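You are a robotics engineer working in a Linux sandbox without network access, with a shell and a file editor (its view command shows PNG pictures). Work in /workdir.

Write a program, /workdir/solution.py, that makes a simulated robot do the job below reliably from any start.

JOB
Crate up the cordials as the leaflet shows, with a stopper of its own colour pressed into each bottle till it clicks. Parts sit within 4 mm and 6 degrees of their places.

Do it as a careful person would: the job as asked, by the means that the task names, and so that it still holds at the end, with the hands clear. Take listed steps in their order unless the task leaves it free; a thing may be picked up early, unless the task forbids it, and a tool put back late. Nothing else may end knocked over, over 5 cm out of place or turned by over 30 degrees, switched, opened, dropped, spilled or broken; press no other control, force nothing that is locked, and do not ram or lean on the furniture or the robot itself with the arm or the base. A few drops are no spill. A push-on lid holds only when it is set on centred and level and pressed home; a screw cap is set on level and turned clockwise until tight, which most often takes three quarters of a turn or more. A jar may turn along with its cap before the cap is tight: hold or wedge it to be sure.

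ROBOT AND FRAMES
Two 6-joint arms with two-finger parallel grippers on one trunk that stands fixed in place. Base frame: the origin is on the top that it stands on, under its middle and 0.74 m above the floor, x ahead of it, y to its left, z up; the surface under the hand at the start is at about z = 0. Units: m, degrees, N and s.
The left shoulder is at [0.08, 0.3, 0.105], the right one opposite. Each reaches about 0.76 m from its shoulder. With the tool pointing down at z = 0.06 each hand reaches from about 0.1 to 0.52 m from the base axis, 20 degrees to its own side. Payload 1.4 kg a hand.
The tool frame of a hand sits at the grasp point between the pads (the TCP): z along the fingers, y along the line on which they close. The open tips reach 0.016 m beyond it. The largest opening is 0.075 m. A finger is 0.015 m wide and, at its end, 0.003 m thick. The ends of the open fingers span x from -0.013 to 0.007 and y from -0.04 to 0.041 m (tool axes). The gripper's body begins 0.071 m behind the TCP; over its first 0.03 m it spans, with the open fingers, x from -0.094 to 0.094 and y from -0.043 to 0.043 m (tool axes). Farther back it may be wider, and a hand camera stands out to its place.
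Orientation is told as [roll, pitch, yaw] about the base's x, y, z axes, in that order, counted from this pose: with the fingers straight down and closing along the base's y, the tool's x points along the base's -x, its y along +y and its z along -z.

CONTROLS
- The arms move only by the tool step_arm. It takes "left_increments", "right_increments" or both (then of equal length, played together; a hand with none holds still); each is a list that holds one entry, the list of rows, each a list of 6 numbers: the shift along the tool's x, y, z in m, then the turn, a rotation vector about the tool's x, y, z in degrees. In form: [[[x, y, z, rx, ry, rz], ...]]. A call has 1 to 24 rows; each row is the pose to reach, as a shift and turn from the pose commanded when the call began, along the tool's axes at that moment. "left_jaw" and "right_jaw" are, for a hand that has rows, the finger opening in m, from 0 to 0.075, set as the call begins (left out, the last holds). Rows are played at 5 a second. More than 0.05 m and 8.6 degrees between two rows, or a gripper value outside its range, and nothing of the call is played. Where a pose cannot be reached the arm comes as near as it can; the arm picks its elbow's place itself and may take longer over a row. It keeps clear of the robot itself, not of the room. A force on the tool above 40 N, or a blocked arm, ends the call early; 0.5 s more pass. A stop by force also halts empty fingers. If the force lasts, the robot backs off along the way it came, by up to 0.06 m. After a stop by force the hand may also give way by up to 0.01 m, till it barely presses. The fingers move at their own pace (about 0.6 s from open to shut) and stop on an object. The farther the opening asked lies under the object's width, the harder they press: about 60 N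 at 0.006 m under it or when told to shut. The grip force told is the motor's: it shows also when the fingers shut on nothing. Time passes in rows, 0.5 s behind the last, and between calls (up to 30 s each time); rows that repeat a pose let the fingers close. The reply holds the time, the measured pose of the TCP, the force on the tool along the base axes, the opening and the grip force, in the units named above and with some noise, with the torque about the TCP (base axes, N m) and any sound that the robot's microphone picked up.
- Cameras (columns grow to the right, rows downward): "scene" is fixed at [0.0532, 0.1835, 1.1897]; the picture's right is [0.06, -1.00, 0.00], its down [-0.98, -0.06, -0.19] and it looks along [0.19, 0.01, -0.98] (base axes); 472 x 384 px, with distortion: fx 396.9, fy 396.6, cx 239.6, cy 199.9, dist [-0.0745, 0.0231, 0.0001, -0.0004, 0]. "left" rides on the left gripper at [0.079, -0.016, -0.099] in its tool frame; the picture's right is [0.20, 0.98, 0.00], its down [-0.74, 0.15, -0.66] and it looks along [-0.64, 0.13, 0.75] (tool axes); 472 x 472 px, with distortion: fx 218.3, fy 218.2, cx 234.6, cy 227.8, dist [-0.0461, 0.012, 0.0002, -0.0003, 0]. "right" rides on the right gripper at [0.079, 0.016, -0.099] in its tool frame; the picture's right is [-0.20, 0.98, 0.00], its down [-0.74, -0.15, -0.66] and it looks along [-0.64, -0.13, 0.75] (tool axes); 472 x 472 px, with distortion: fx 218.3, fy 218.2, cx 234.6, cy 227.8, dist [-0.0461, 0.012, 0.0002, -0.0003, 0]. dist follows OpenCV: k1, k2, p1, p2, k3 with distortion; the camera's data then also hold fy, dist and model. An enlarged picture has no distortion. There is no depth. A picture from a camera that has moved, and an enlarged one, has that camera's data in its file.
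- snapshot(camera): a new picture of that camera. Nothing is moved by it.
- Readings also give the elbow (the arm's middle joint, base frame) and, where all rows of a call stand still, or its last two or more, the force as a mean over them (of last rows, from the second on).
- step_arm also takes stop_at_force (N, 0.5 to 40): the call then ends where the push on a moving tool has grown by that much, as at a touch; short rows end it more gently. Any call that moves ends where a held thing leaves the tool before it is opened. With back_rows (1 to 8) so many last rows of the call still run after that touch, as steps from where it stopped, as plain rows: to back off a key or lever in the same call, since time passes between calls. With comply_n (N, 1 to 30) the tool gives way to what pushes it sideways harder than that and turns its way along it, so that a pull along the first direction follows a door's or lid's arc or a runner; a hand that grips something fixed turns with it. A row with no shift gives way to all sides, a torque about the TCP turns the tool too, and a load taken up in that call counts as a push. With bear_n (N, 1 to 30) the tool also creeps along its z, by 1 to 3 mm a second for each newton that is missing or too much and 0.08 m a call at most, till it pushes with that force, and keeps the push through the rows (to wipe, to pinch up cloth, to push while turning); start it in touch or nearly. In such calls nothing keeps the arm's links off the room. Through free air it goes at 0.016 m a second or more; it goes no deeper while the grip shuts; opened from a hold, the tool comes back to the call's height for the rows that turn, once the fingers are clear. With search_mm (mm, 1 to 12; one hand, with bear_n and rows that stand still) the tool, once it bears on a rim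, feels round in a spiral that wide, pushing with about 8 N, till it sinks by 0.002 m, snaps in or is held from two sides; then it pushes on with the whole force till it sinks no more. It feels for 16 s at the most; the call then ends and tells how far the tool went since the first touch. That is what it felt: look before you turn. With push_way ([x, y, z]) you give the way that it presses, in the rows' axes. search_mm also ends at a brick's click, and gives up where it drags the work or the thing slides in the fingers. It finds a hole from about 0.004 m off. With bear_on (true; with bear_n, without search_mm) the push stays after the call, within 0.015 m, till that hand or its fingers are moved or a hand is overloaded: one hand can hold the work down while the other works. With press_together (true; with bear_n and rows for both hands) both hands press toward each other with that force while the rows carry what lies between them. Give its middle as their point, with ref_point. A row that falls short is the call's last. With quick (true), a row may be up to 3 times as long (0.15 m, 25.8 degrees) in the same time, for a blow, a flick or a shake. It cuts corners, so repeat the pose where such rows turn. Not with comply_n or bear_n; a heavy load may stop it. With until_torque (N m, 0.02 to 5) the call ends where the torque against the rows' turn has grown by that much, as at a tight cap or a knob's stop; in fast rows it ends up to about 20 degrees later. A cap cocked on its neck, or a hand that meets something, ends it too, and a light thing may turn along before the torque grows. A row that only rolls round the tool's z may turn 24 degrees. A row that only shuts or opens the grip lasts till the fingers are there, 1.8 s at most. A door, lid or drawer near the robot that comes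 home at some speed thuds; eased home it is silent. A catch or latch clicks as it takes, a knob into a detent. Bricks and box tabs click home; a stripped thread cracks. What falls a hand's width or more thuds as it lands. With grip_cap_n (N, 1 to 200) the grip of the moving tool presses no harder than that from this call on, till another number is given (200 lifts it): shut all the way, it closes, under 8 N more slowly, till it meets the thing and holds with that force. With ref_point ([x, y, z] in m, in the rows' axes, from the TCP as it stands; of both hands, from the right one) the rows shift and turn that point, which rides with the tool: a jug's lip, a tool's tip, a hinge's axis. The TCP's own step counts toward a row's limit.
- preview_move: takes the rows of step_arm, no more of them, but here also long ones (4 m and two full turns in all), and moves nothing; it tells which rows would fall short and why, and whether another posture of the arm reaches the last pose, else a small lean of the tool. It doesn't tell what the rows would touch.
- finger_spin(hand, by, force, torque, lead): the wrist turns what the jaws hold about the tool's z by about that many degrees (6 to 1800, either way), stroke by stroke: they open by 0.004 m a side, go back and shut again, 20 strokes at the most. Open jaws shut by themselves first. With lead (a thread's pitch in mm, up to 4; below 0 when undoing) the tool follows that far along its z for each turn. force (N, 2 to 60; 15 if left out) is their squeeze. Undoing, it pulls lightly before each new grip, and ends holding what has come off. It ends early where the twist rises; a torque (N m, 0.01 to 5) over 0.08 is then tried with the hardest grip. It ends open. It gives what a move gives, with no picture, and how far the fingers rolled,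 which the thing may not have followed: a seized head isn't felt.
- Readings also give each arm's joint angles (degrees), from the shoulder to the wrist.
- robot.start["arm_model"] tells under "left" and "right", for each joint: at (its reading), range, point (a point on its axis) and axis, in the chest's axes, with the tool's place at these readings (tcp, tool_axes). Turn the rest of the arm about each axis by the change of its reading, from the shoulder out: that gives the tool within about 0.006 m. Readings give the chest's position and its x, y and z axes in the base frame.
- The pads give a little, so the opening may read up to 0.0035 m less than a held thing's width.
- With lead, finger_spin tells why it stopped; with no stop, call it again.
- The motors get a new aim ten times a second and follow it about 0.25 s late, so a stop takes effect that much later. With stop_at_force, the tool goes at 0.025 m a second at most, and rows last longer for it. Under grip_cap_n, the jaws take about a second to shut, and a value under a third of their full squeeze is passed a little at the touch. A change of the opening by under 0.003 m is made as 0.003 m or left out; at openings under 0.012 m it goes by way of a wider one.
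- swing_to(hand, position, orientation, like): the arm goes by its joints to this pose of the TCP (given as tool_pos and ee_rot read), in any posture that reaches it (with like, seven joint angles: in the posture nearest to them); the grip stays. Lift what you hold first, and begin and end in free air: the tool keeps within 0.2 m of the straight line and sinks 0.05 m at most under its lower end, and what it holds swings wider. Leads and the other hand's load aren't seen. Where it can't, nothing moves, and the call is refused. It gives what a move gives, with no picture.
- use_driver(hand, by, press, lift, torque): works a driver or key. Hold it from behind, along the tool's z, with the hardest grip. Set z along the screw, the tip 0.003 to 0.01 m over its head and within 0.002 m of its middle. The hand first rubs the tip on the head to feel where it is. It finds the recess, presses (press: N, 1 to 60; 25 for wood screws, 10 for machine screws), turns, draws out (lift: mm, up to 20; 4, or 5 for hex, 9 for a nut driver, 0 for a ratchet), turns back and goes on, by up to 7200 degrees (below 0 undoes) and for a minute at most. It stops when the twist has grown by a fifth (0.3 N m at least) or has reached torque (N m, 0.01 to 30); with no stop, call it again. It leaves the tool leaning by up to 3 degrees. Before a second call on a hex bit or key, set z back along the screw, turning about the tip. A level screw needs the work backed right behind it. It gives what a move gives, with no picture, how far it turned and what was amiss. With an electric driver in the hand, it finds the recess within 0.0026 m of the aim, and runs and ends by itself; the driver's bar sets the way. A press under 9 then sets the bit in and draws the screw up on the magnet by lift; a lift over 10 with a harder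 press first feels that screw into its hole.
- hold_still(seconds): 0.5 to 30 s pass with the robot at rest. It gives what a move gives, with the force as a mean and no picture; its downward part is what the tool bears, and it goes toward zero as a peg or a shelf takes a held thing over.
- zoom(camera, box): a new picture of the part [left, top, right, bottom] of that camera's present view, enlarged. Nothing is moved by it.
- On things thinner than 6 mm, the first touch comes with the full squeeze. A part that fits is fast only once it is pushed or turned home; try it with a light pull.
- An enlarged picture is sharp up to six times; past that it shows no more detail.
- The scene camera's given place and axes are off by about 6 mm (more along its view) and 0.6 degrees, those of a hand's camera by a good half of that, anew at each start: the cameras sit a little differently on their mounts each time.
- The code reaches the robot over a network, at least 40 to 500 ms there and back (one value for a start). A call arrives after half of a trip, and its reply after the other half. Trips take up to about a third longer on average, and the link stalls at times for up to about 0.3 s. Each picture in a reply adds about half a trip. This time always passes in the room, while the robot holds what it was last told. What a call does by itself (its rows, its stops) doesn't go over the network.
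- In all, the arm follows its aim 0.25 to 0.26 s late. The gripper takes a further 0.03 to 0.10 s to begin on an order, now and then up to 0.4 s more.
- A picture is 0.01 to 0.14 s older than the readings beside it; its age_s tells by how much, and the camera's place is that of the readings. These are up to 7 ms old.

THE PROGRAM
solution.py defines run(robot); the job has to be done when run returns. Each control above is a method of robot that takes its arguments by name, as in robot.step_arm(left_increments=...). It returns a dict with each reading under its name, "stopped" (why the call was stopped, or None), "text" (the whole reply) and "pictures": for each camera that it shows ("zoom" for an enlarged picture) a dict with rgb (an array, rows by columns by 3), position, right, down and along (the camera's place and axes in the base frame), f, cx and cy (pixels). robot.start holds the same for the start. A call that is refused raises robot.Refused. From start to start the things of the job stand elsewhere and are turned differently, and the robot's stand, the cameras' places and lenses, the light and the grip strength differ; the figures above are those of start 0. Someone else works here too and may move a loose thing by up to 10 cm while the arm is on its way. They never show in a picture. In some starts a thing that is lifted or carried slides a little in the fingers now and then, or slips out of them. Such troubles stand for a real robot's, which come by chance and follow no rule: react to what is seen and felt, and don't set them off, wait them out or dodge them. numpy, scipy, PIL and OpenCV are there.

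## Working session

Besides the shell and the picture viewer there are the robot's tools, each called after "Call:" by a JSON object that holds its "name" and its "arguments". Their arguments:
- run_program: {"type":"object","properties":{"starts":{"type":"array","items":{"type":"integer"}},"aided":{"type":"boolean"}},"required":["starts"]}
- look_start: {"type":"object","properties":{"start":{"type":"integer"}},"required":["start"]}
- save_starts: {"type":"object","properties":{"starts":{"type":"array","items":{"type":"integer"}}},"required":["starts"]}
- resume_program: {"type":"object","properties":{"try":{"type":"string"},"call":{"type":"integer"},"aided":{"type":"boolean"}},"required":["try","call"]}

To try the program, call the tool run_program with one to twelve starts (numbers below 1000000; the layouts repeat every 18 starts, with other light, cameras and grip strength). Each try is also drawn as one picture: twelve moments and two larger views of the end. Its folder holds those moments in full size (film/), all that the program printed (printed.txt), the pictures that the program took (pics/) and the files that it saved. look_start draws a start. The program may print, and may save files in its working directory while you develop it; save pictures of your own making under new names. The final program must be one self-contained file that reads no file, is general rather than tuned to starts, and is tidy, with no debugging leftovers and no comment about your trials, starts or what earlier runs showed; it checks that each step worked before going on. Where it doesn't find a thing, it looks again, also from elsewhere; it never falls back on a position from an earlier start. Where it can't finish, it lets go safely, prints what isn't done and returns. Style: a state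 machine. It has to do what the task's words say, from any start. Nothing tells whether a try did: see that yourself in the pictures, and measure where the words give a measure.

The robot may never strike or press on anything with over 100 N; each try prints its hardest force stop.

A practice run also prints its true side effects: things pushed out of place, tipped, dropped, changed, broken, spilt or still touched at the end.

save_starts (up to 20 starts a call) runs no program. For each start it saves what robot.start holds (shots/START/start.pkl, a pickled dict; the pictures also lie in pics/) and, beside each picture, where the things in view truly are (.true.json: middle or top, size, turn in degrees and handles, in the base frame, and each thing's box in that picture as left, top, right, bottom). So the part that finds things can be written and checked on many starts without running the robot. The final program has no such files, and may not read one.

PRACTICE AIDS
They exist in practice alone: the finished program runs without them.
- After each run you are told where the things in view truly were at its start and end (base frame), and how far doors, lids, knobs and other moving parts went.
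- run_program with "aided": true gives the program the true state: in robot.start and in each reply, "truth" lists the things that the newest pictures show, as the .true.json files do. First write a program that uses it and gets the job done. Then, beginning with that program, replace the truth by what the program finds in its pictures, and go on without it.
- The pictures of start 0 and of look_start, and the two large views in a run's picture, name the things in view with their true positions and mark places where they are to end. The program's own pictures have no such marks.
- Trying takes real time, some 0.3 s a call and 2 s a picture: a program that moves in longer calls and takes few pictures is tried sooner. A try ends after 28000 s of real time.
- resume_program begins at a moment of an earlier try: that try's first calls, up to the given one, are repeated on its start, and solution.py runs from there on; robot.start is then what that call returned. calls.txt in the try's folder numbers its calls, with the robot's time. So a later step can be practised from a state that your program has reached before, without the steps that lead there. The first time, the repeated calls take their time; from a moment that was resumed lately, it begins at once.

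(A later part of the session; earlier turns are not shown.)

Call:
{"name": "run_program", "arguments": {"starts": [36,37,41,43,44,45,48,49,50,52,53,57], "aided": true}}

```text
start 36: the program ran to its end; ended at 1528 s after 861 calls; force stops 0; side effects: none; picture: runs/019_start36/film.png
truly, at the start (base frame, m): cordial crate middle [0.383, 0.271, 0.037], turned 179.0 degrees; long divider middle [0.428, 0.452, 0.055], turned -93.0 degrees; short divider middle [0.328, 0.458, 0.055], turned -93.0 degrees; short divider middle [0.378, 0.455, 0.055], turned -93.0 degrees; plum cordial bottle middle [0.214, -0.163, 0.083], turned -20.0 degrees; apple cordial bottle middle [0.1, 0.021, 0.083], turned -135.0 degrees; rhubarb cordial bottle middle [0.593, -0.038, 0.083], turned 143.0 degrees; rhubarb cordial bottle middle [0.47, 0.134, 0.083], turned 7.0 degrees; apple cordial bottle middle [0.272, -0.002, 0.083], turned -7.0 degrees; plum cordial bottle middle [0.392, -0.018, 0.083], turned -65.0 degrees; purple stopper middle [0.453, -0.163, 0.015], turned 54.0 degrees; yellow stopper middle [0.577, 0.251, 0.015], turned 136.0 degrees; pink stopper middle [0.201, -0.06, 0.015], turned 162.0 degrees; pink stopper middle [0.393, 0.102, 0.015], turned 147.0 degrees; yellow stopper middle [0.488, 0.398, 0.015], turned 92.0 degrees; purple stopper middle [0.163, 0.24, 0.015], turned -171.0 degrees
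truly, at the end (base frame, m): cordial crate middle [0.412, 0.273, 0.037], turned -170.0 degrees; long divider middle [0.413, 0.273, 0.051], turned -170.0 degrees; short divider middle [0.442, 0.278, 0.051], turned 100.0 degrees; short divider middle [0.384, 0.268, 0.051], turned 100.0 degrees; plum cordial bottle middle [0.475, 0.254, 0.091], turned 38.0 degrees; apple cordial bottle middle [0.419, 0.244, 0.091], turned -65.0 degrees; rhubarb cordial bottle middle [0.467, 0.312, 0.091], turned 132.0 degrees; rhubarb cordial bottle middle [0.359, 0.232, 0.091], turned 22.0 degrees; apple cordial bottle middle [0.409, 0.302, 0.091], turned 15.0 degrees; plum cordial bottle middle [0.35, 0.293, 0.091], turned -66.0 degrees; purple stopper middle [0.475, 0.254, 0.174], turned 115.0 degrees; yellow stopper middle [0.409, 0.302, 0.174], turned 107.0 degrees; pink stopper middle [0.359, 0.232, 0.174], turned -136.0 degrees; pink stopper middle [0.467, 0.312, 0.174], turned 177.0 degrees; yellow stopper middle [0.419, 0.244, 0.174], turned 153.0 degrees; purple stopper middle [0.35, 0.293, 0.174], turned 48.0 degrees
Trouble: the left arm was stopped.
Trouble: the left arm finds no free way.
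The crate is packed and all bottles are stoppered.
pictures 313 time 1527.6 rss 299
calls 862 cpu 113

start 37: the program ran to its end; ended at 2058 s after 1031 calls; force stops 0; side effects: none; picture: runs/019_start37/film.png
truly, at the start (base frame, m): cordial crate middle [0.56, 0.034, 0.037], turned -166.0 degrees; long divider middle [0.406, 0.42, 0.055], turned -65.0 degrees; short divider middle [0.316, 0.378, 0.055], turned -65.0 degrees; short divider middle [0.361, 0.399, 0.055], turned -65.0 degrees; plum cordial bottle middle [0.263, -0.191, 0.083], turned -106.0 degrees; apple cordial bottle middle [0.568, -0.125, 0.083], turned 112.0 degrees; rhubarb cordial bottle middle [0.362, -0.265, 0.083], turned -24.0 degrees; rhubarb cordial bottle middle [0.373, 0.035, 0.083], turned -49.0 degrees; apple cordial bottle middle [0.131, -0.028, 0.083], turned -126.0 degrees; plum cordial bottle middle [0.481, -0.148, 0.083], turned 63.0 degrees; purple stopper middle [0.16, -0.277, 0.015], turned 21.0 degrees; yellow stopper middle [0.346, 0.221, 0.015], turned -139.0 degrees; pink stopper middle [0.129, 0.055, 0.015], turned 87.0 degrees; pink stopper middle [0.346, -0.083, 0.015], turned -52.0 degrees; yellow stopper middle [0.343, 0.165, 0.015], turned -177.0 degrees; purple stopper middle [0.391, 0.157, 0.015], turned 84.0 degrees
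truly, at the end (base frame, m): cordial crate middle [0.527, 0.031, 0.037], turned -143.0 degrees; short divider middle [0.503, 0.012, 0.051], turned -52.0 degrees; short divider middle [0.55, 0.048, 0.051], turned -53.0 degrees; plum cordial bottle middle [0.462, 0.018, 0.091], turned -48.0 degrees; apple cordial bottle middle [0.545, 0.008, 0.091], turned 127.0 degrees; rhubarb cordial bottle middle [0.497, -0.027, 0.091], turned 4.0 degrees; rhubarb cordial bottle middle [0.557, 0.088, 0.091], turned -32.0 degrees; apple cordial bottle middle [0.509, 0.052, 0.091], turned -52.0 degrees; plum cordial bottle middle [0.59, 0.042, 0.091], turned 89.0 degrees; yellow stopper middle [0.346, 0.221, 0.015], turned -139.0 degrees; pink stopper middle [0.129, 0.055, 0.015], turned 87.0 degrees; yellow stopper middle [0.153, -0.166, 0.015], turned 75.0 degrees; purple stopper middle [0.391, 0.157, 0.015], turned 84.0 degrees; divider rack middle [0.362, 0.399, 0.013], turned -65.0 degrees; leaflet middle [0.621, 0.455, 0.133], turned -82.0 degrees
Trouble: the plum stopper does not go into its place.
Trouble: the apple stopper did not click.
Trouble: the apple stopper can't be set down as it is held.
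Trouble: the apple stopper can't be set down as it is held.
Trouble: the apple stopper can't be set down as it is held.
Trouble: the apple stopper can't be set down as it is held.
Trouble: the apple stopper can't be set down as it is held.
Trouble: the apple stopper can't be set down as it is held.
Trouble: the apple stopper can't be set down as it is held.
Trouble: the apple stopper can't be set down as it is held.
Not done: apple stopper, rhubarb stopper, rhubarb stopper, apple stopper, plum stopper.
pictures 349 time 2058.1 rss 256
calls 1032 cpu 155

start 41: the program ran to its end; ended at 1913 s after 961 calls; force stops 0; side effects: none; picture: runs/019_start41/film.png
truly, at the start (base frame, m): cordial crate middle [0.417, 0.127, 0.037], turned 164.0 degrees; long divider middle [0.47, 0.355, 0.055], turned -112.0 degrees; short divider middle [0.378, 0.393, 0.055], turned -112.0 degrees; short divider middle [0.424, 0.374, 0.055], turned -112.0 degrees; plum cordial bottle middle [0.473, -0.308, 0.083], turned -156.0 degrees; apple cordial bottle middle [0.388, -0.205, 0.083], turned -22.0 degrees; rhubarb cordial bottle middle [0.64, 0.094, 0.083], turned -67.0 degrees; rhubarb cordial bottle middle [0.146, -0.051, 0.083], turned -148.0 degrees; apple cordial bottle middle [0.433, -0.121, 0.083], turned 167.0 degrees; plum cordial bottle middle [0.281, -0.131, 0.083], turned -23.0 degrees; purple stopper middle [0.243, -0.294, 0.015], turned -167.0 degrees; yellow stopper middle [0.155, 0.341, 0.015], turned 54.0 degrees; pink stopper middle [0.192, 0.155, 0.013], turned -66.0 degrees; pink stopper middle [0.565, -0.132, 0.015], turned 78.0 degrees; yellow stopper middle [0.265, 0.385, 0.015], turned 14.0 degrees; purple stopper middle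 [0.341, -0.058, 0.015], turned -147.0 degrees
truly, at the end (base frame, m): cordial crate middle [0.419, 0.128, 0.037], turned 175.0 degrees; long divider middle [0.418, 0.128, 0.051], turned 175.0 degrees; short divider middle [0.448, 0.126, 0.051], turned 85.0 degrees; short divider middle [0.389, 0.131, 0.051], turned 85.0 degrees; plum cordial bottle middle [0.363, 0.161, 0.091], turned -106.0 degrees; apple cordial bottle middle [0.416, 0.1, 0.091], turned -4.0 degrees; rhubarb cordial bottle middle [0.481, 0.151, 0.091], turned -90.0 degrees; rhubarb cordial bottle middle [0.357, 0.103, 0.091], turned -102.0 degrees; apple cordial bottle middle [0.421, 0.157, 0.091], turned 155.0 degrees; plum cordial bottle middle [0.475, 0.094, 0.091], turned 13.0 degrees; purple stopper middle [0.475, 0.094, 0.174], turned -132.0 degrees; yellow stopper middle [0.421, 0.157, 0.174], turned 109.0 degrees; pink stopper middle [0.481, 0.151, 0.174], turned 60.0 degrees; pink stopper middle [0.357, 0.103, 0.174], turned 114.0 degrees; yellow stopper middle [0.416, 0.1, 0.174], turned -70.0 degrees; purple stopper middle [0.363, 0.161, 0.174], turned -153.0 degrees
Trouble: the plum stopper did not click.
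Trouble: no way to bring a apple stopper to its place.
The crate is packed and all bottles are stoppered.
pictures 327 time 1911.9 rss 279
calls 962 cpu 120

start 43: the program ran to its end; ended at 2061 s after 1192 calls; force stops 0; side effects: none; picture: runs/019_start43/film.png
truly, at the start (base frame, m): cordial crate middle [0.404, 0.23, 0.037], turned -82.0 degrees; long divider middle [0.444, 0.498, 0.055], turned -72.0 degrees; short divider middle [0.349, 0.466, 0.055], turned -72.0 degrees; short divider middle [0.397, 0.482, 0.055], turned -72.0 degrees; plum cordial bottle middle [0.233, -0.008, 0.083], turned 68.0 degrees; apple cordial bottle middle [0.379, -0.222, 0.083], turned 143.0 degrees; rhubarb cordial bottle middle [0.238, -0.188, 0.083], turned 157.0 degrees; rhubarb cordial bottle middle [0.648, 0.084, 0.083], turned -101.0 degrees; apple cordial bottle middle [0.106, -0.063, 0.083], turned 142.0 degrees; plum cordial bottle middle [0.361, -0.024, 0.083], turned 83.0 degrees; purple stopper middle [0.179, 0.312, 0.015], turned -121.0 degrees; yellow stopper middle [0.345, 0.052, 0.015], turned -94.0 degrees; pink stopper middle [0.17, 0.077, 0.015], turned -168.0 degrees; pink stopper middle [0.294, 0.166, 0.013], turned -83.0 degrees; yellow stopper middle [0.556, 0.066, 0.015], turned 112.0 degrees; purple stopper middle [0.554, 0.136, 0.015], turned -116.0 degrees
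truly, at the end (base frame, m): cordial crate middle [0.404, 0.231, 0.037], turned -82.0 degrees; long divider middle [0.403, 0.23, 0.051], turned 98.0 degrees; short divider middle [0.408, 0.2, 0.051], turned -173.0 degrees; short divider middle [0.4, 0.259, 0.051], turned -172.0 degrees; plum cordial bottle middle [0.424, 0.294, 0.091], turned 100.0 degrees; apple cordial bottle middle [0.434, 0.235, 0.091], turned 177.0 degrees; rhubarb cordial bottle middle [0.44, 0.175, 0.091], turned -155.0 degrees; rhubarb cordial bottle middle [0.367, 0.285, 0.091], turned -118.0 degrees; apple cordial bottle middle [0.375, 0.225, 0.091], turned 180.0 degrees; plum cordial bottle middle [0.383, 0.167, 0.091], turned 102.0 degrees; purple stopper middle [0.129, 0.286, 0.015], turned -63.0 degrees; yellow stopper middle [0.434, 0.235, 0.174], turned -49.0 degrees; pink stopper middle [0.44, 0.175, 0.174], turned -129.0 degrees; pink stopper middle [0.367, 0.285, 0.174], turned -119.0 degrees; yellow stopper middle [0.375, 0.225, 0.174], turned 108.0 degrees; purple stopper middle [0.424, 0.294, 0.174], turned -127.0 degrees
Trouble: the plum stopper is not between the fingers.
Trouble: the rhubarb stopper is not between the fingers.
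Trouble: the rhubarb stopper is not between the fingers.
Trouble: the rhubarb stopper is not between the fingers.
Trouble: the rhubarb stopper is not between the fingers.
Trouble: the rhubarb stopper is not between the fingers.
Trouble: no way to bring a plum stopper to its place.
Trouble: no way to bring a plum stopper to its place.
Trouble: no way to bring a plum stopper to its place.
Trouble: no way to bring a plum stopper to its place.
Trouble: no way to bring a plum stopper to its place.
Trouble: no way to bring a plum stopper to its place.
Trouble: no way to bring a plum stopper to its place.
Trouble: no way to bring a plum stopper to its place.
Trouble: no way to bring a plum stopper to its place.
Not done: plum stopper.
pictures 529 time 2061.4 rss 293
calls 1193 cpu 160

start 44: the program ran to its end; ended at 2103 s after 1098 calls; force stops 0; side effects: none; picture: runs/019_start44/film.png
truly, at the start (base frame, m): cordial crate middle [0.417, -0.04, 0.037], turned -9.0 degrees; long divider middle [0.259, 0.196, 0.055], turned -29.0 degrees; short divider middle [0.211, 0.108, 0.055], turned -29.0 degrees; short divider middle [0.235, 0.152, 0.055], turned -29.0 degrees; plum cordial bottle middle [0.688, -0.363, 0.083], turned 151.0 degrees; apple cordial bottle middle [0.751, -0.147, 0.083], turned -147.0 degrees; rhubarb cordial bottle middle [0.329, -0.441, 0.083], turned 147.0 degrees; rhubarb cordial bottle middle [0.532, -0.182, 0.083], turned -38.0 degrees; apple cordial bottle middle [0.514, -0.324, 0.083], turned 99.0 degrees; plum cordial bottle middle [0.435, -0.473, 0.083], turned 157.0 degrees; purple stopper middle [0.461, -0.218, 0.015], turned 114.0 degrees; yellow stopper middle [0.202, -0.021, 0.015], turned -39.0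 degrees; pink stopper middle [0.334, -0.304, 0.015], turned 130.0 degrees; pink stopper middle [0.586, 0.023, 0.015], turned 50.0 degrees; yellow stopper middle [0.114, -0.095, 0.015], turned -4.0 degrees; purple stopper middle [0.159, 0.025, 0.015], turned 16.0 degrees
truly, at the end (base frame, m): cordial crate middle [0.418, -0.04, 0.037], turned -9.0 degrees; long divider middle [0.417, -0.039, 0.051], turned -9.0 degrees; short divider middle [0.445, -0.044, 0.051], turned -98.0 degrees; short divider middle [0.388, -0.035, 0.051], turned -99.0 degrees; plum cordial bottle middle [0.468, -0.078, 0.091], turned -171.0 degrees; apple cordial bottle middle [0.413, -0.067, 0.091], turned -106.0 degrees; rhubarb cordial bottle middle [0.354, -0.059, 0.091], turned -144.0 degrees; rhubarb cordial bottle middle [0.477, -0.018, 0.091], turned -17.0 degrees; apple cordial bottle middle [0.422, -0.009, 0.091], turned 131.0 degrees; plum cordial bottle middle [0.363, -0.002, 0.091], turned -133.0 degrees; purple stopper middle [0.468, -0.078, 0.174], turned 132.0 degrees; yellow stopper middle [0.422, -0.009, 0.174], turned -80.0 degrees; pink stopper middle [0.354, -0.059, 0.174], turned 167.0 degrees; pink stopper middle [0.477, -0.018, 0.174], turned 68.0 degrees; purple stopper middle [0.363, -0.002, 0.174], turned -15.0 degrees; leaflet middle [0.363, 0.347, 0.133], turned -41.0 degrees
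Trouble: the apple stopper is not between the fingers.
Trouble: no way to bring a apple stopper to its place.
Trouble: no way to bring a apple stopper to its place.
Trouble: no way to bring a apple stopper to its place.
Trouble: no way to bring a apple stopper to its place.
Trouble: no way to bring a apple stopper to its place.
Trouble: no way to bring a apple stopper to its place.
Trouble: no way to bring a apple stopper to its place.
Trouble: no way to bring a apple stopper to its place.
Trouble: no way to bring a apple stopper to its place.
Not done: apple stopper.
pictures 505 time 2102.6 rss 313
calls 1099 cpu 128

start 45: the program ran to its end; ended at 1662 s after 971 calls; force stops 0; side effects: none; picture: runs/019_start45/film.png
truly, at the start (base frame, m): cordial crate middle [0.363, 0.199, 0.037], turned -85.0 degrees; long divider middle [0.464, 0.507, 0.055], turned -70.0 degrees; short divider middle [0.37, 0.473, 0.055], turned -70.0 degrees; short divider middle [0.417, 0.49, 0.055], turned -70.0 degrees; plum cordial bottle middle [0.105, 0.14, 0.083], turned 50.0 degrees; apple cordial bottle middle [0.375, -0.252, 0.083], turned -163.0 degrees; rhubarb cordial bottle middle [0.11, -0.015, 0.083], turned 41.0 degrees; rhubarb cordial bottle middle [0.321, 0.032, 0.083], turned 1.0 degrees; apple cordial bottle middle [0.327, -0.147, 0.083], turned -38.0 degrees; plum cordial bottle middle [0.416, -0.095, 0.083], turned 72.0 degrees; purple stopper middle [0.494, 0.061, 0.015], turned 87.0 degrees; yellow stopper middle [0.184, 0.217, 0.015], turned 11.0 degrees; pink stopper middle [0.466, 0.341, 0.015], turned 109.0 degrees; pink stopper middle [0.264, 0.407, 0.015], turned -166.0 degrees; yellow stopper middle [0.479, 0.152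, 0.015], turned -57.0 degrees; purple stopper middle [0.525, 0.258, 0.015], turned -130.0 degrees
truly, at the end (base frame, m): cordial crate middle [0.363, 0.205, 0.037], turned -85.0 degrees; long divider middle [0.364, 0.205, 0.051], turned 95.0 degrees; short divider middle [0.366, 0.175, 0.051], turned -176.0 degrees; short divider middle [0.36, 0.233, 0.051], turned -175.0 degrees; plum cordial bottle middle [0.338, 0.145, 0.091], turned 94.0 degrees; apple cordial bottle middle [0.334, 0.203, 0.091], turned -150.0 degrees; rhubarb cordial bottle middle [0.329, 0.261, 0.091], turned 84.0 degrees; rhubarb cordial bottle middle [0.398, 0.148, 0.091], turned 27.0 degrees; apple cordial bottle middle [0.393, 0.208, 0.091], turned -30.0 degrees; plum cordial bottle middle [0.386, 0.265, 0.091], turned 80.0 degrees; purple stopper middle [0.386, 0.265, 0.174], turned 74.0 degrees; yellow stopper middle [0.334, 0.203, 0.174], turned -33.0 degrees; pink stopper middle [0.329, 0.261, 0.174], turned 164.0 degrees; pink stopper middle [0.398, 0.148, 0.174], turned 130.0 degrees; yellow stopper middle [0.393, 0.208, 0.174], turned -103.0 degrees; purple stopper middle [0.338, 0.145, 0.174], turned -114.0 degrees
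Trouble: the left arm finds no free way.
Trouble: the left arm finds no free way.
Trouble: the left arm finds no free way.
Trouble: no way to bring a long divider to its place.
Trouble: the left arm finds no free way.
The crate is packed and all bottles are stoppered.
pictures 356 time 1662.2 rss 271
calls 972 cpu 190

start 48: the simulator could not run this start; take another

start 49: the program ran to its end; ended at 1632 s after 864 calls; force stops 0; side effects: none; picture: runs/019_start49/film.png
truly, at the start (base frame, m): cordial crate middle [0.397, -0.134, 0.037], turned -146.0 degrees; long divider middle [0.47, 0.193, 0.055], turned -75.0 degrees; short divider middle [0.374, 0.166, 0.055], turned -75.0 degrees; short divider middle [0.422, 0.18, 0.055], turned -75.0 degrees; plum cordial bottle middle [0.213, -0.38, 0.083], turned -65.0 degrees; apple cordial bottle middle [0.328, -0.516, 0.083], turned 115.0 degrees; rhubarb cordial bottle middle [0.465, -0.421, 0.083], turned -74.0 degrees; rhubarb cordial bottle middle [0.125, -0.168, 0.083], turned -145.0 degrees; apple cordial bottle middle [0.375, -0.318, 0.084], turned 173.0 degrees; plum cordial bottle middle [0.608, -0.272, 0.083], turned -121.0 degrees; purple stopper middle [0.315, 0.018, 0.015], turned 169.0 degrees; yellow stopper middle [0.2, 0.007, 0.015], turned 91.0 degrees; pink stopper middle [0.194, -0.151, 0.015], turned -12.0 degrees; pink stopper middle [0.269, 0.12, 0.015], turned -132.0 degrees; yellow stopper middle [0.177, -0.04, 0.015], turned 90.0 degrees; purple stopper middle [0.411, 0.022, 0.015], turned -61.0 degrees
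truly, at the end (base frame, m): cordial crate middle [0.398, -0.101, 0.037], turned -168.0 degrees; long divider middle [0.398, -0.101, 0.051], turned 12.0 degrees; short divider middle [0.427, -0.095, 0.051], turned -78.0 degrees; short divider middle [0.369, -0.107, 0.051], turned -79.0 degrees; plum cordial bottle middle [0.334, -0.083, 0.091], turned 56.0 degrees; apple cordial bottle middle [0.405, -0.128, 0.091], turned 180.0 degrees; rhubarb cordial bottle middle [0.346, -0.141, 0.091], turned -24.0 degrees; rhubarb cordial bottle middle [0.449, -0.062, 0.091], turned -101.0 degrees; apple cordial bottle middle [0.393, -0.073, 0.091], turned -178.0 degrees; plum cordial bottle middle [0.463, -0.117, 0.091], turned -102.0 degrees; purple stopper middle [0.463, -0.117, 0.174], turned -170.0 degrees; pink stopper middle [0.346, -0.141, 0.174], turned 8.0 degrees; yellow stopper middle [0.405, -0.128, 0.174], turned 77.0 degrees; purple stopper middle [0.334, -0.083, 0.174], turned -37.0 degrees; divider rack middle [0.423, 0.18, 0.013], turned -75.0 degrees
The crate is packed and all bottles are stoppered.
pictures 322 time 1630.9 rss 291
calls 865 cpu 141

start 50: the program ran to its end; ended at 1807 s after 942 calls; force stops 0; side effects: none; picture: runs/019_start50/film.png
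truly, at the start (base frame, m): cordial crate middle [0.405, 0.014, 0.037], turned -92.0 degrees; long divider middle [0.44, 0.246, 0.055], turned -89.0 degrees; short divider middle [0.34, 0.245, 0.055], turned -89.0 degrees; short divider middle [0.39, 0.246, 0.055], turned -89.0 degrees; plum cordial bottle middle [0.177, -0.204, 0.083], turned -68.0 degrees; apple cordial bottle middle [0.375, -0.356, 0.083], turned 107.0 degrees; rhubarb cordial bottle middle [0.338, -0.185, 0.083], turned -89.0 degrees; rhubarb cordial bottle middle [0.24, -0.395, 0.083], turned 51.0 degrees; apple cordial bottle middle [0.142, -0.092, 0.083], turned -77.0 degrees; plum cordial bottle middle [0.552, -0.075, 0.083], turned 117.0 degrees; purple stopper middle [0.155, 0.086, 0.015], turned -143.0 degrees; yellow stopper middle [0.547, 0.023, 0.015], turned 52.0 degrees; pink stopper middle [0.23, 0.248, 0.015], turned -120.0 degrees; pink stopper middle [0.549, -0.168, 0.015], turned 145.0 degrees; yellow stopper middle [0.294, 0.067, 0.015], turned 106.0 degrees; purple stopper middle [0.277, 0.152, 0.013], turned 87.0 degrees
truly, at the end (base frame, m): cordial crate middle [0.405, 0.015, 0.037], turned -93.0 degrees; long divider middle [0.405, 0.014, 0.051], turned -92.0 degrees; short divider middle [0.406, 0.043, 0.051], turned -2.0 degrees; short divider middle [0.403, -0.016, 0.051], turned -3.0 degrees; plum cordial bottle middle [0.435, 0.073, 0.091], turned -41.0 degrees; apple cordial bottle middle [0.375, 0.015, 0.091], turned 135.0 degrees; rhubarb cordial bottle middle [0.379, 0.072, 0.091], turned -71.0 degrees; rhubarb cordial bottle middle [0.432, -0.047, 0.091], turned 97.0 degrees; apple cordial bottle middle [0.433, 0.013, 0.091], turned -52.0 degrees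; plum cordial bottle middle [0.373, -0.043, 0.091], turned 137.0 degrees; purple stopper middle [0.435, 0.073, 0.174], turned -128.0 degrees; yellow stopper middle [0.433, 0.013, 0.174], turned 79.0 degrees; pink stopper middle [0.379, 0.072, 0.174], turned 177.0 degrees; pink stopper middle [0.432, -0.047, 0.174], turned 162.0 degrees; yellow stopper middle [0.375, 0.015, 0.174], turned 74.0 degrees; purple stopper middle [0.373, -0.043, 0.174], turned 116.0 degrees
Trouble: the left arm was stopped.
Trouble: the left arm was stopped.
Trouble: the right arm was stopped.
The crate is packed and all bottles are stoppered.
pictures 342 time 1806.8 rss 280
calls 943 cpu 116

start 52: the program ran to its end; ended at 1435 s after 827 calls; force stops 0; side effects: none; picture: runs/019_start52/film.png
truly, at the start (base frame, m): cordial crate middle [0.348, -0.156, 0.037], turned -91.0 degrees; long divider middle [0.49, 0.081, 0.055], turned -89.0 degrees; short divider middle [0.39, 0.08, 0.055], turned -89.0 degrees; short divider middle [0.44, 0.081, 0.055], turned -89.0 degrees; plum cordial bottle middle [0.2, -0.527, 0.083], turned -155.0 degrees; apple cordial bottle middle [0.283, -0.632, 0.083], turned 47.0 degrees; rhubarb cordial bottle middle [0.552, -0.377, 0.083], turned 152.0 degrees; rhubarb cordial bottle middle [0.288, -0.463, 0.083], turned -87.0 degrees; apple cordial bottle middle [0.163, -0.183, 0.083], turned -141.0 degrees; plum cordial bottle middle [0.441, -0.548, 0.083], turned -114.0 degrees; purple stopper middle [0.375, -0.348, 0.015], turned 79.0 degrees; yellow stopper middle [0.33, 0.121, 0.015], turned 51.0 degrees; pink stopper middle [0.315, -0.338, 0.015], turned 25.0 degrees; pink stopper middle [0.379, -0.438, 0.015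], turned -29.0 degrees; yellow stopper middle [0.346, -0.544, 0.015], turned -57.0 degrees; purple stopper middle [0.481, -0.225, 0.015], turned -57.0 degrees
truly, at the end (base frame, m): cordial crate middle [0.347, -0.132, 0.037], turned -91.0 degrees; long divider middle [0.347, -0.131, 0.051], turned -91.0 degrees; short divider middle [0.346, -0.16, 0.051], turned 179.0 degrees; short divider middle [0.348, -0.102, 0.051], turned -1.0 degrees; plum cordial bottle middle [0.379, -0.072, 0.091], turned -61.0 degrees; apple cordial bottle middle [0.378, -0.132, 0.091], turned 147.0 degrees; rhubarb cordial bottle middle [0.375, -0.191, 0.091], turned -141.0 degrees; rhubarb cordial bottle middle [0.318, -0.07, 0.091], turned -30.0 degrees; apple cordial bottle middle [0.319, -0.131, 0.091], turned -131.0 degrees; plum cordial bottle middle [0.316, -0.189, 0.091], turned -41.0 degrees; purple stopper middle [0.379, -0.072, 0.174], turned 125.0 degrees; yellow stopper middle [0.378, -0.131, 0.174], turned 38.0 degrees; pink stopper middle [0.375, -0.191, 0.174], turned 50.0 degrees; pink stopper middle [0.318, -0.07, 0.174], turned 18.0 degrees; yellow stopper middle [0.319, -0.131, 0.174], turned 29.0 degrees; purple stopper middle [0.316, -0.189, 0.174], turned -108.0 degrees
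The crate is packed and all bottles are stoppered.
pictures 297 time 1434.1 rss 268
calls 828 cpu 116

start 53: the program ran to its end; ended at 1313 s after 701 calls; force stops 0; side effects: none; picture: runs/019_start53/film.png
truly, at the start (base frame, m): cordial crate middle [0.567, -0.205, 0.037], turned -59.0 degrees; long divider middle [0.351, 0.169, 0.055], turned -121.0 degrees; short divider middle [0.266, 0.221, 0.055], turned -121.0 degrees; short divider middle [0.308, 0.195, 0.055], turned -121.0 degrees; plum cordial bottle middle [0.178, -0.484, 0.083], turned 178.0 degrees; apple cordial bottle middle [0.439, -0.427, 0.083], turned -68.0 degrees; rhubarb cordial bottle middle [0.202, -0.411, 0.083], turned -9.0 degrees; rhubarb cordial bottle middle [0.319, -0.097, 0.083], turned 49.0 degrees; apple cordial bottle middle [0.34, -0.452, 0.083], turned 116.0 degrees; plum cordial bottle middle [0.165, -0.22, 0.083], turned 111.0 degrees; purple stopper middle [0.38, -0.261, 0.015], turned 145.0 degrees; yellow stopper middle [0.157, -0.043, 0.015], turned 24.0 degrees; pink stopper middle [0.405, -0.074, 0.015], turned 74.0 degrees; pink stopper middle [0.351, -0.353, 0.015], turned -63.0 degrees; yellow stopper middle [0.202, 0.026, 0.013], turned -72.0 degrees; purple stopper middle [0.407, -0.158, 0.015], turned 171.0 degrees
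truly, at the end (base frame, m): cordial crate middle [0.533, -0.203, 0.037], turned -36.0 degrees; long divider middle [0.532, -0.203, 0.051], turned 144.0 degrees; short divider middle [0.557, -0.221, 0.051], turned -127.0 degrees; short divider middle [0.509, -0.186, 0.051], turned -126.0 degrees; plum cordial bottle middle [0.563, -0.263, 0.091], turned -96.0 degrees; apple cordial bottle middle [0.516, -0.228, 0.091], turned -30.0 degrees; rhubarb cordial bottle middle [0.468, -0.192, 0.091], turned 40.0 degrees; rhubarb cordial bottle middle [0.599, -0.215, 0.091], turned 25.0 degrees; apple cordial bottle middle [0.551, -0.179, 0.091], turned 165.0 degrees; plum cordial bottle middle [0.502, -0.146, 0.091], turned 105.0 degrees; purple stopper middle [0.38, -0.261, 0.015], turned 145.0 degrees; yellow stopper middle [0.157, -0.043, 0.015], turned 24.0 degrees; pink stopper middle [0.405, -0.074, 0.015], turned 74.0 degrees; pink stopper middle [0.37, -0.358, 0.015], turned -65.0 degrees; yellow stopper middle [0.202, 0.026, 0.013], turned -72.0 degrees; purple stopper middle [0.407, -0.158, 0.015], turned 171.0 degrees
Trouble: the right arm was stopped.
Trouble: the rhubarb stopper can't be set down as it is held.
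Trouble: the rhubarb stopper can't be set down as it is held.
Trouble: the rhubarb stopper can't be set down as it is held.
Trouble: the rhubarb stopper can't be set down as it is held.
Trouble: the rhubarb stopper can't be set down as it is held.
Trouble: the rhubarb stopper can't be set down as it is held.
Trouble: the rhubarb stopper can't be set down as it is held.
Trouble: the rhubarb stopper can't be set down as it is held.
Trouble: the rhubarb stopper can't be set down as it is held.
Not done: rhubarb stopper, apple stopper, plum stopper, plum stopper, apple stopper, rhubarb stopper.
pictures 273 time 1313.2 rss 277
calls 702 cpu 111

start 57: the program ran to its end; ended at 1632 s after 835 calls; force stops 0; side effects: none; picture: runs/019_start57/film.png
truly, at the start (base frame, m): cordial crate middle [0.401, 0.018, 0.037], turned -92.0 degrees; long divider middle [0.379, 0.263, 0.055], turned -99.0 degrees; short divider middle [0.28, 0.278, 0.055], turned -99.0 degrees; short divider middle [0.329, 0.271, 0.055], turned -99.0 degrees; plum cordial bottle middle [0.246, -0.396, 0.083], turned 153.0 degrees; apple cordial bottle middle [0.548, -0.347, 0.083], turned -73.0 degrees; rhubarb cordial bottle middle [0.334, -0.351, 0.083], turned -154.0 degrees; rhubarb cordial bottle middle [0.561, -0.081, 0.083], turned -121.0 degrees; apple cordial bottle middle [0.111, -0.151, 0.083], turned 9.0 degrees; plum cordial bottle middle [0.621, -0.218, 0.083], turned 95.0 degrees; purple stopper middle [0.186, 0.221, 0.015], turned -78.0 degrees; yellow stopper middle [0.203, 0.017, 0.015], turned 98.0 degrees; pink stopper middle [0.424, -0.195, 0.015], turned -91.0 degrees; pink stopper middle [0.331, -0.257, 0.015], turned 17.0 degrees; yellow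 stopper middle [0.151, 0.053, 0.015], turned -19.0 degrees; purple stopper middle [0.459, 0.205, 0.015], turned 99.0 degrees
truly, at the end (base frame, m): cordial crate middle [0.401, 0.018, 0.037], turned -92.0 degrees; long divider middle [0.401, 0.018, 0.051], turned 88.0 degrees; short divider middle [0.403, 0.047, 0.051], turned 176.0 degrees; short divider middle [0.4, -0.011, 0.051], turned 177.0 degrees; plum cordial bottle middle [0.434, 0.074, 0.091], turned 169.0 degrees; apple cordial bottle middle [0.373, 0.022, 0.091], turned 7.0 degrees; rhubarb cordial bottle middle [0.427, -0.041, 0.091], turned -102.0 degrees; rhubarb cordial bottle middle [0.376, 0.078, 0.091], turned -98.0 degrees; apple cordial bottle middle [0.432, 0.016, 0.091], turned 36.0 degrees; plum cordial bottle middle [0.37, -0.038, 0.091], turned 126.0 degrees; purple stopper middle [0.37, -0.038, 0.174], turned -101.0 degrees; yellow stopper middle [0.373, 0.022, 0.174], turned -6.0 degrees; pink stopper middle [0.427, -0.041, 0.174], turned -74.0 degrees; pink stopper middle [0.376, 0.078, 0.174], turned 56.0 degrees; yellow stopper middle [0.432, 0.016, 0.174], turned -71.0 degrees; purple stopper middle [0.434, 0.074, 0.174], turned 78.0 degrees
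The crate is packed and all bottles are stoppered.
pictures 293 time 1631.0 rss 270
calls 836 cpu 103
```

```bash
cd /workdir; ls runs | tail -12
```

```text
018_start21
019_start36
019_start37
019_start41
019_start43
019_start44
019_start45
019_start49
019_start50
019_start52
019_start53
019_start57
```

```bash
cd /workdir && ls && wc -l src/*.py && ls runs | tail -20
```

```text
build.py
dev.py
lg
log.txt
mont.py
pics
py
runs
shots
solution.py
src
start0
tmp
   188 src/belief.py
   134 src/geom.py
   429 src/job.py
   117 src/kin.py
    33 src/kin0.py
    17 src/lab.py
   293 src/look.py
   170 src/plan.py
   197 src/rig.py
   282 src/shapes.py
   139 src/space.py
   327 src/survey.py
   212 src/vision.py
  2538 total
016_start33
016_start35
017_start19
017_start20
017_start21
017_start24
017_start26
017_start29
018_start21
019_start36
019_start37
019_start41
019_start43
019_start44
019_start45
019_start49
019_start50
019_start52
019_start53
019_start57
```

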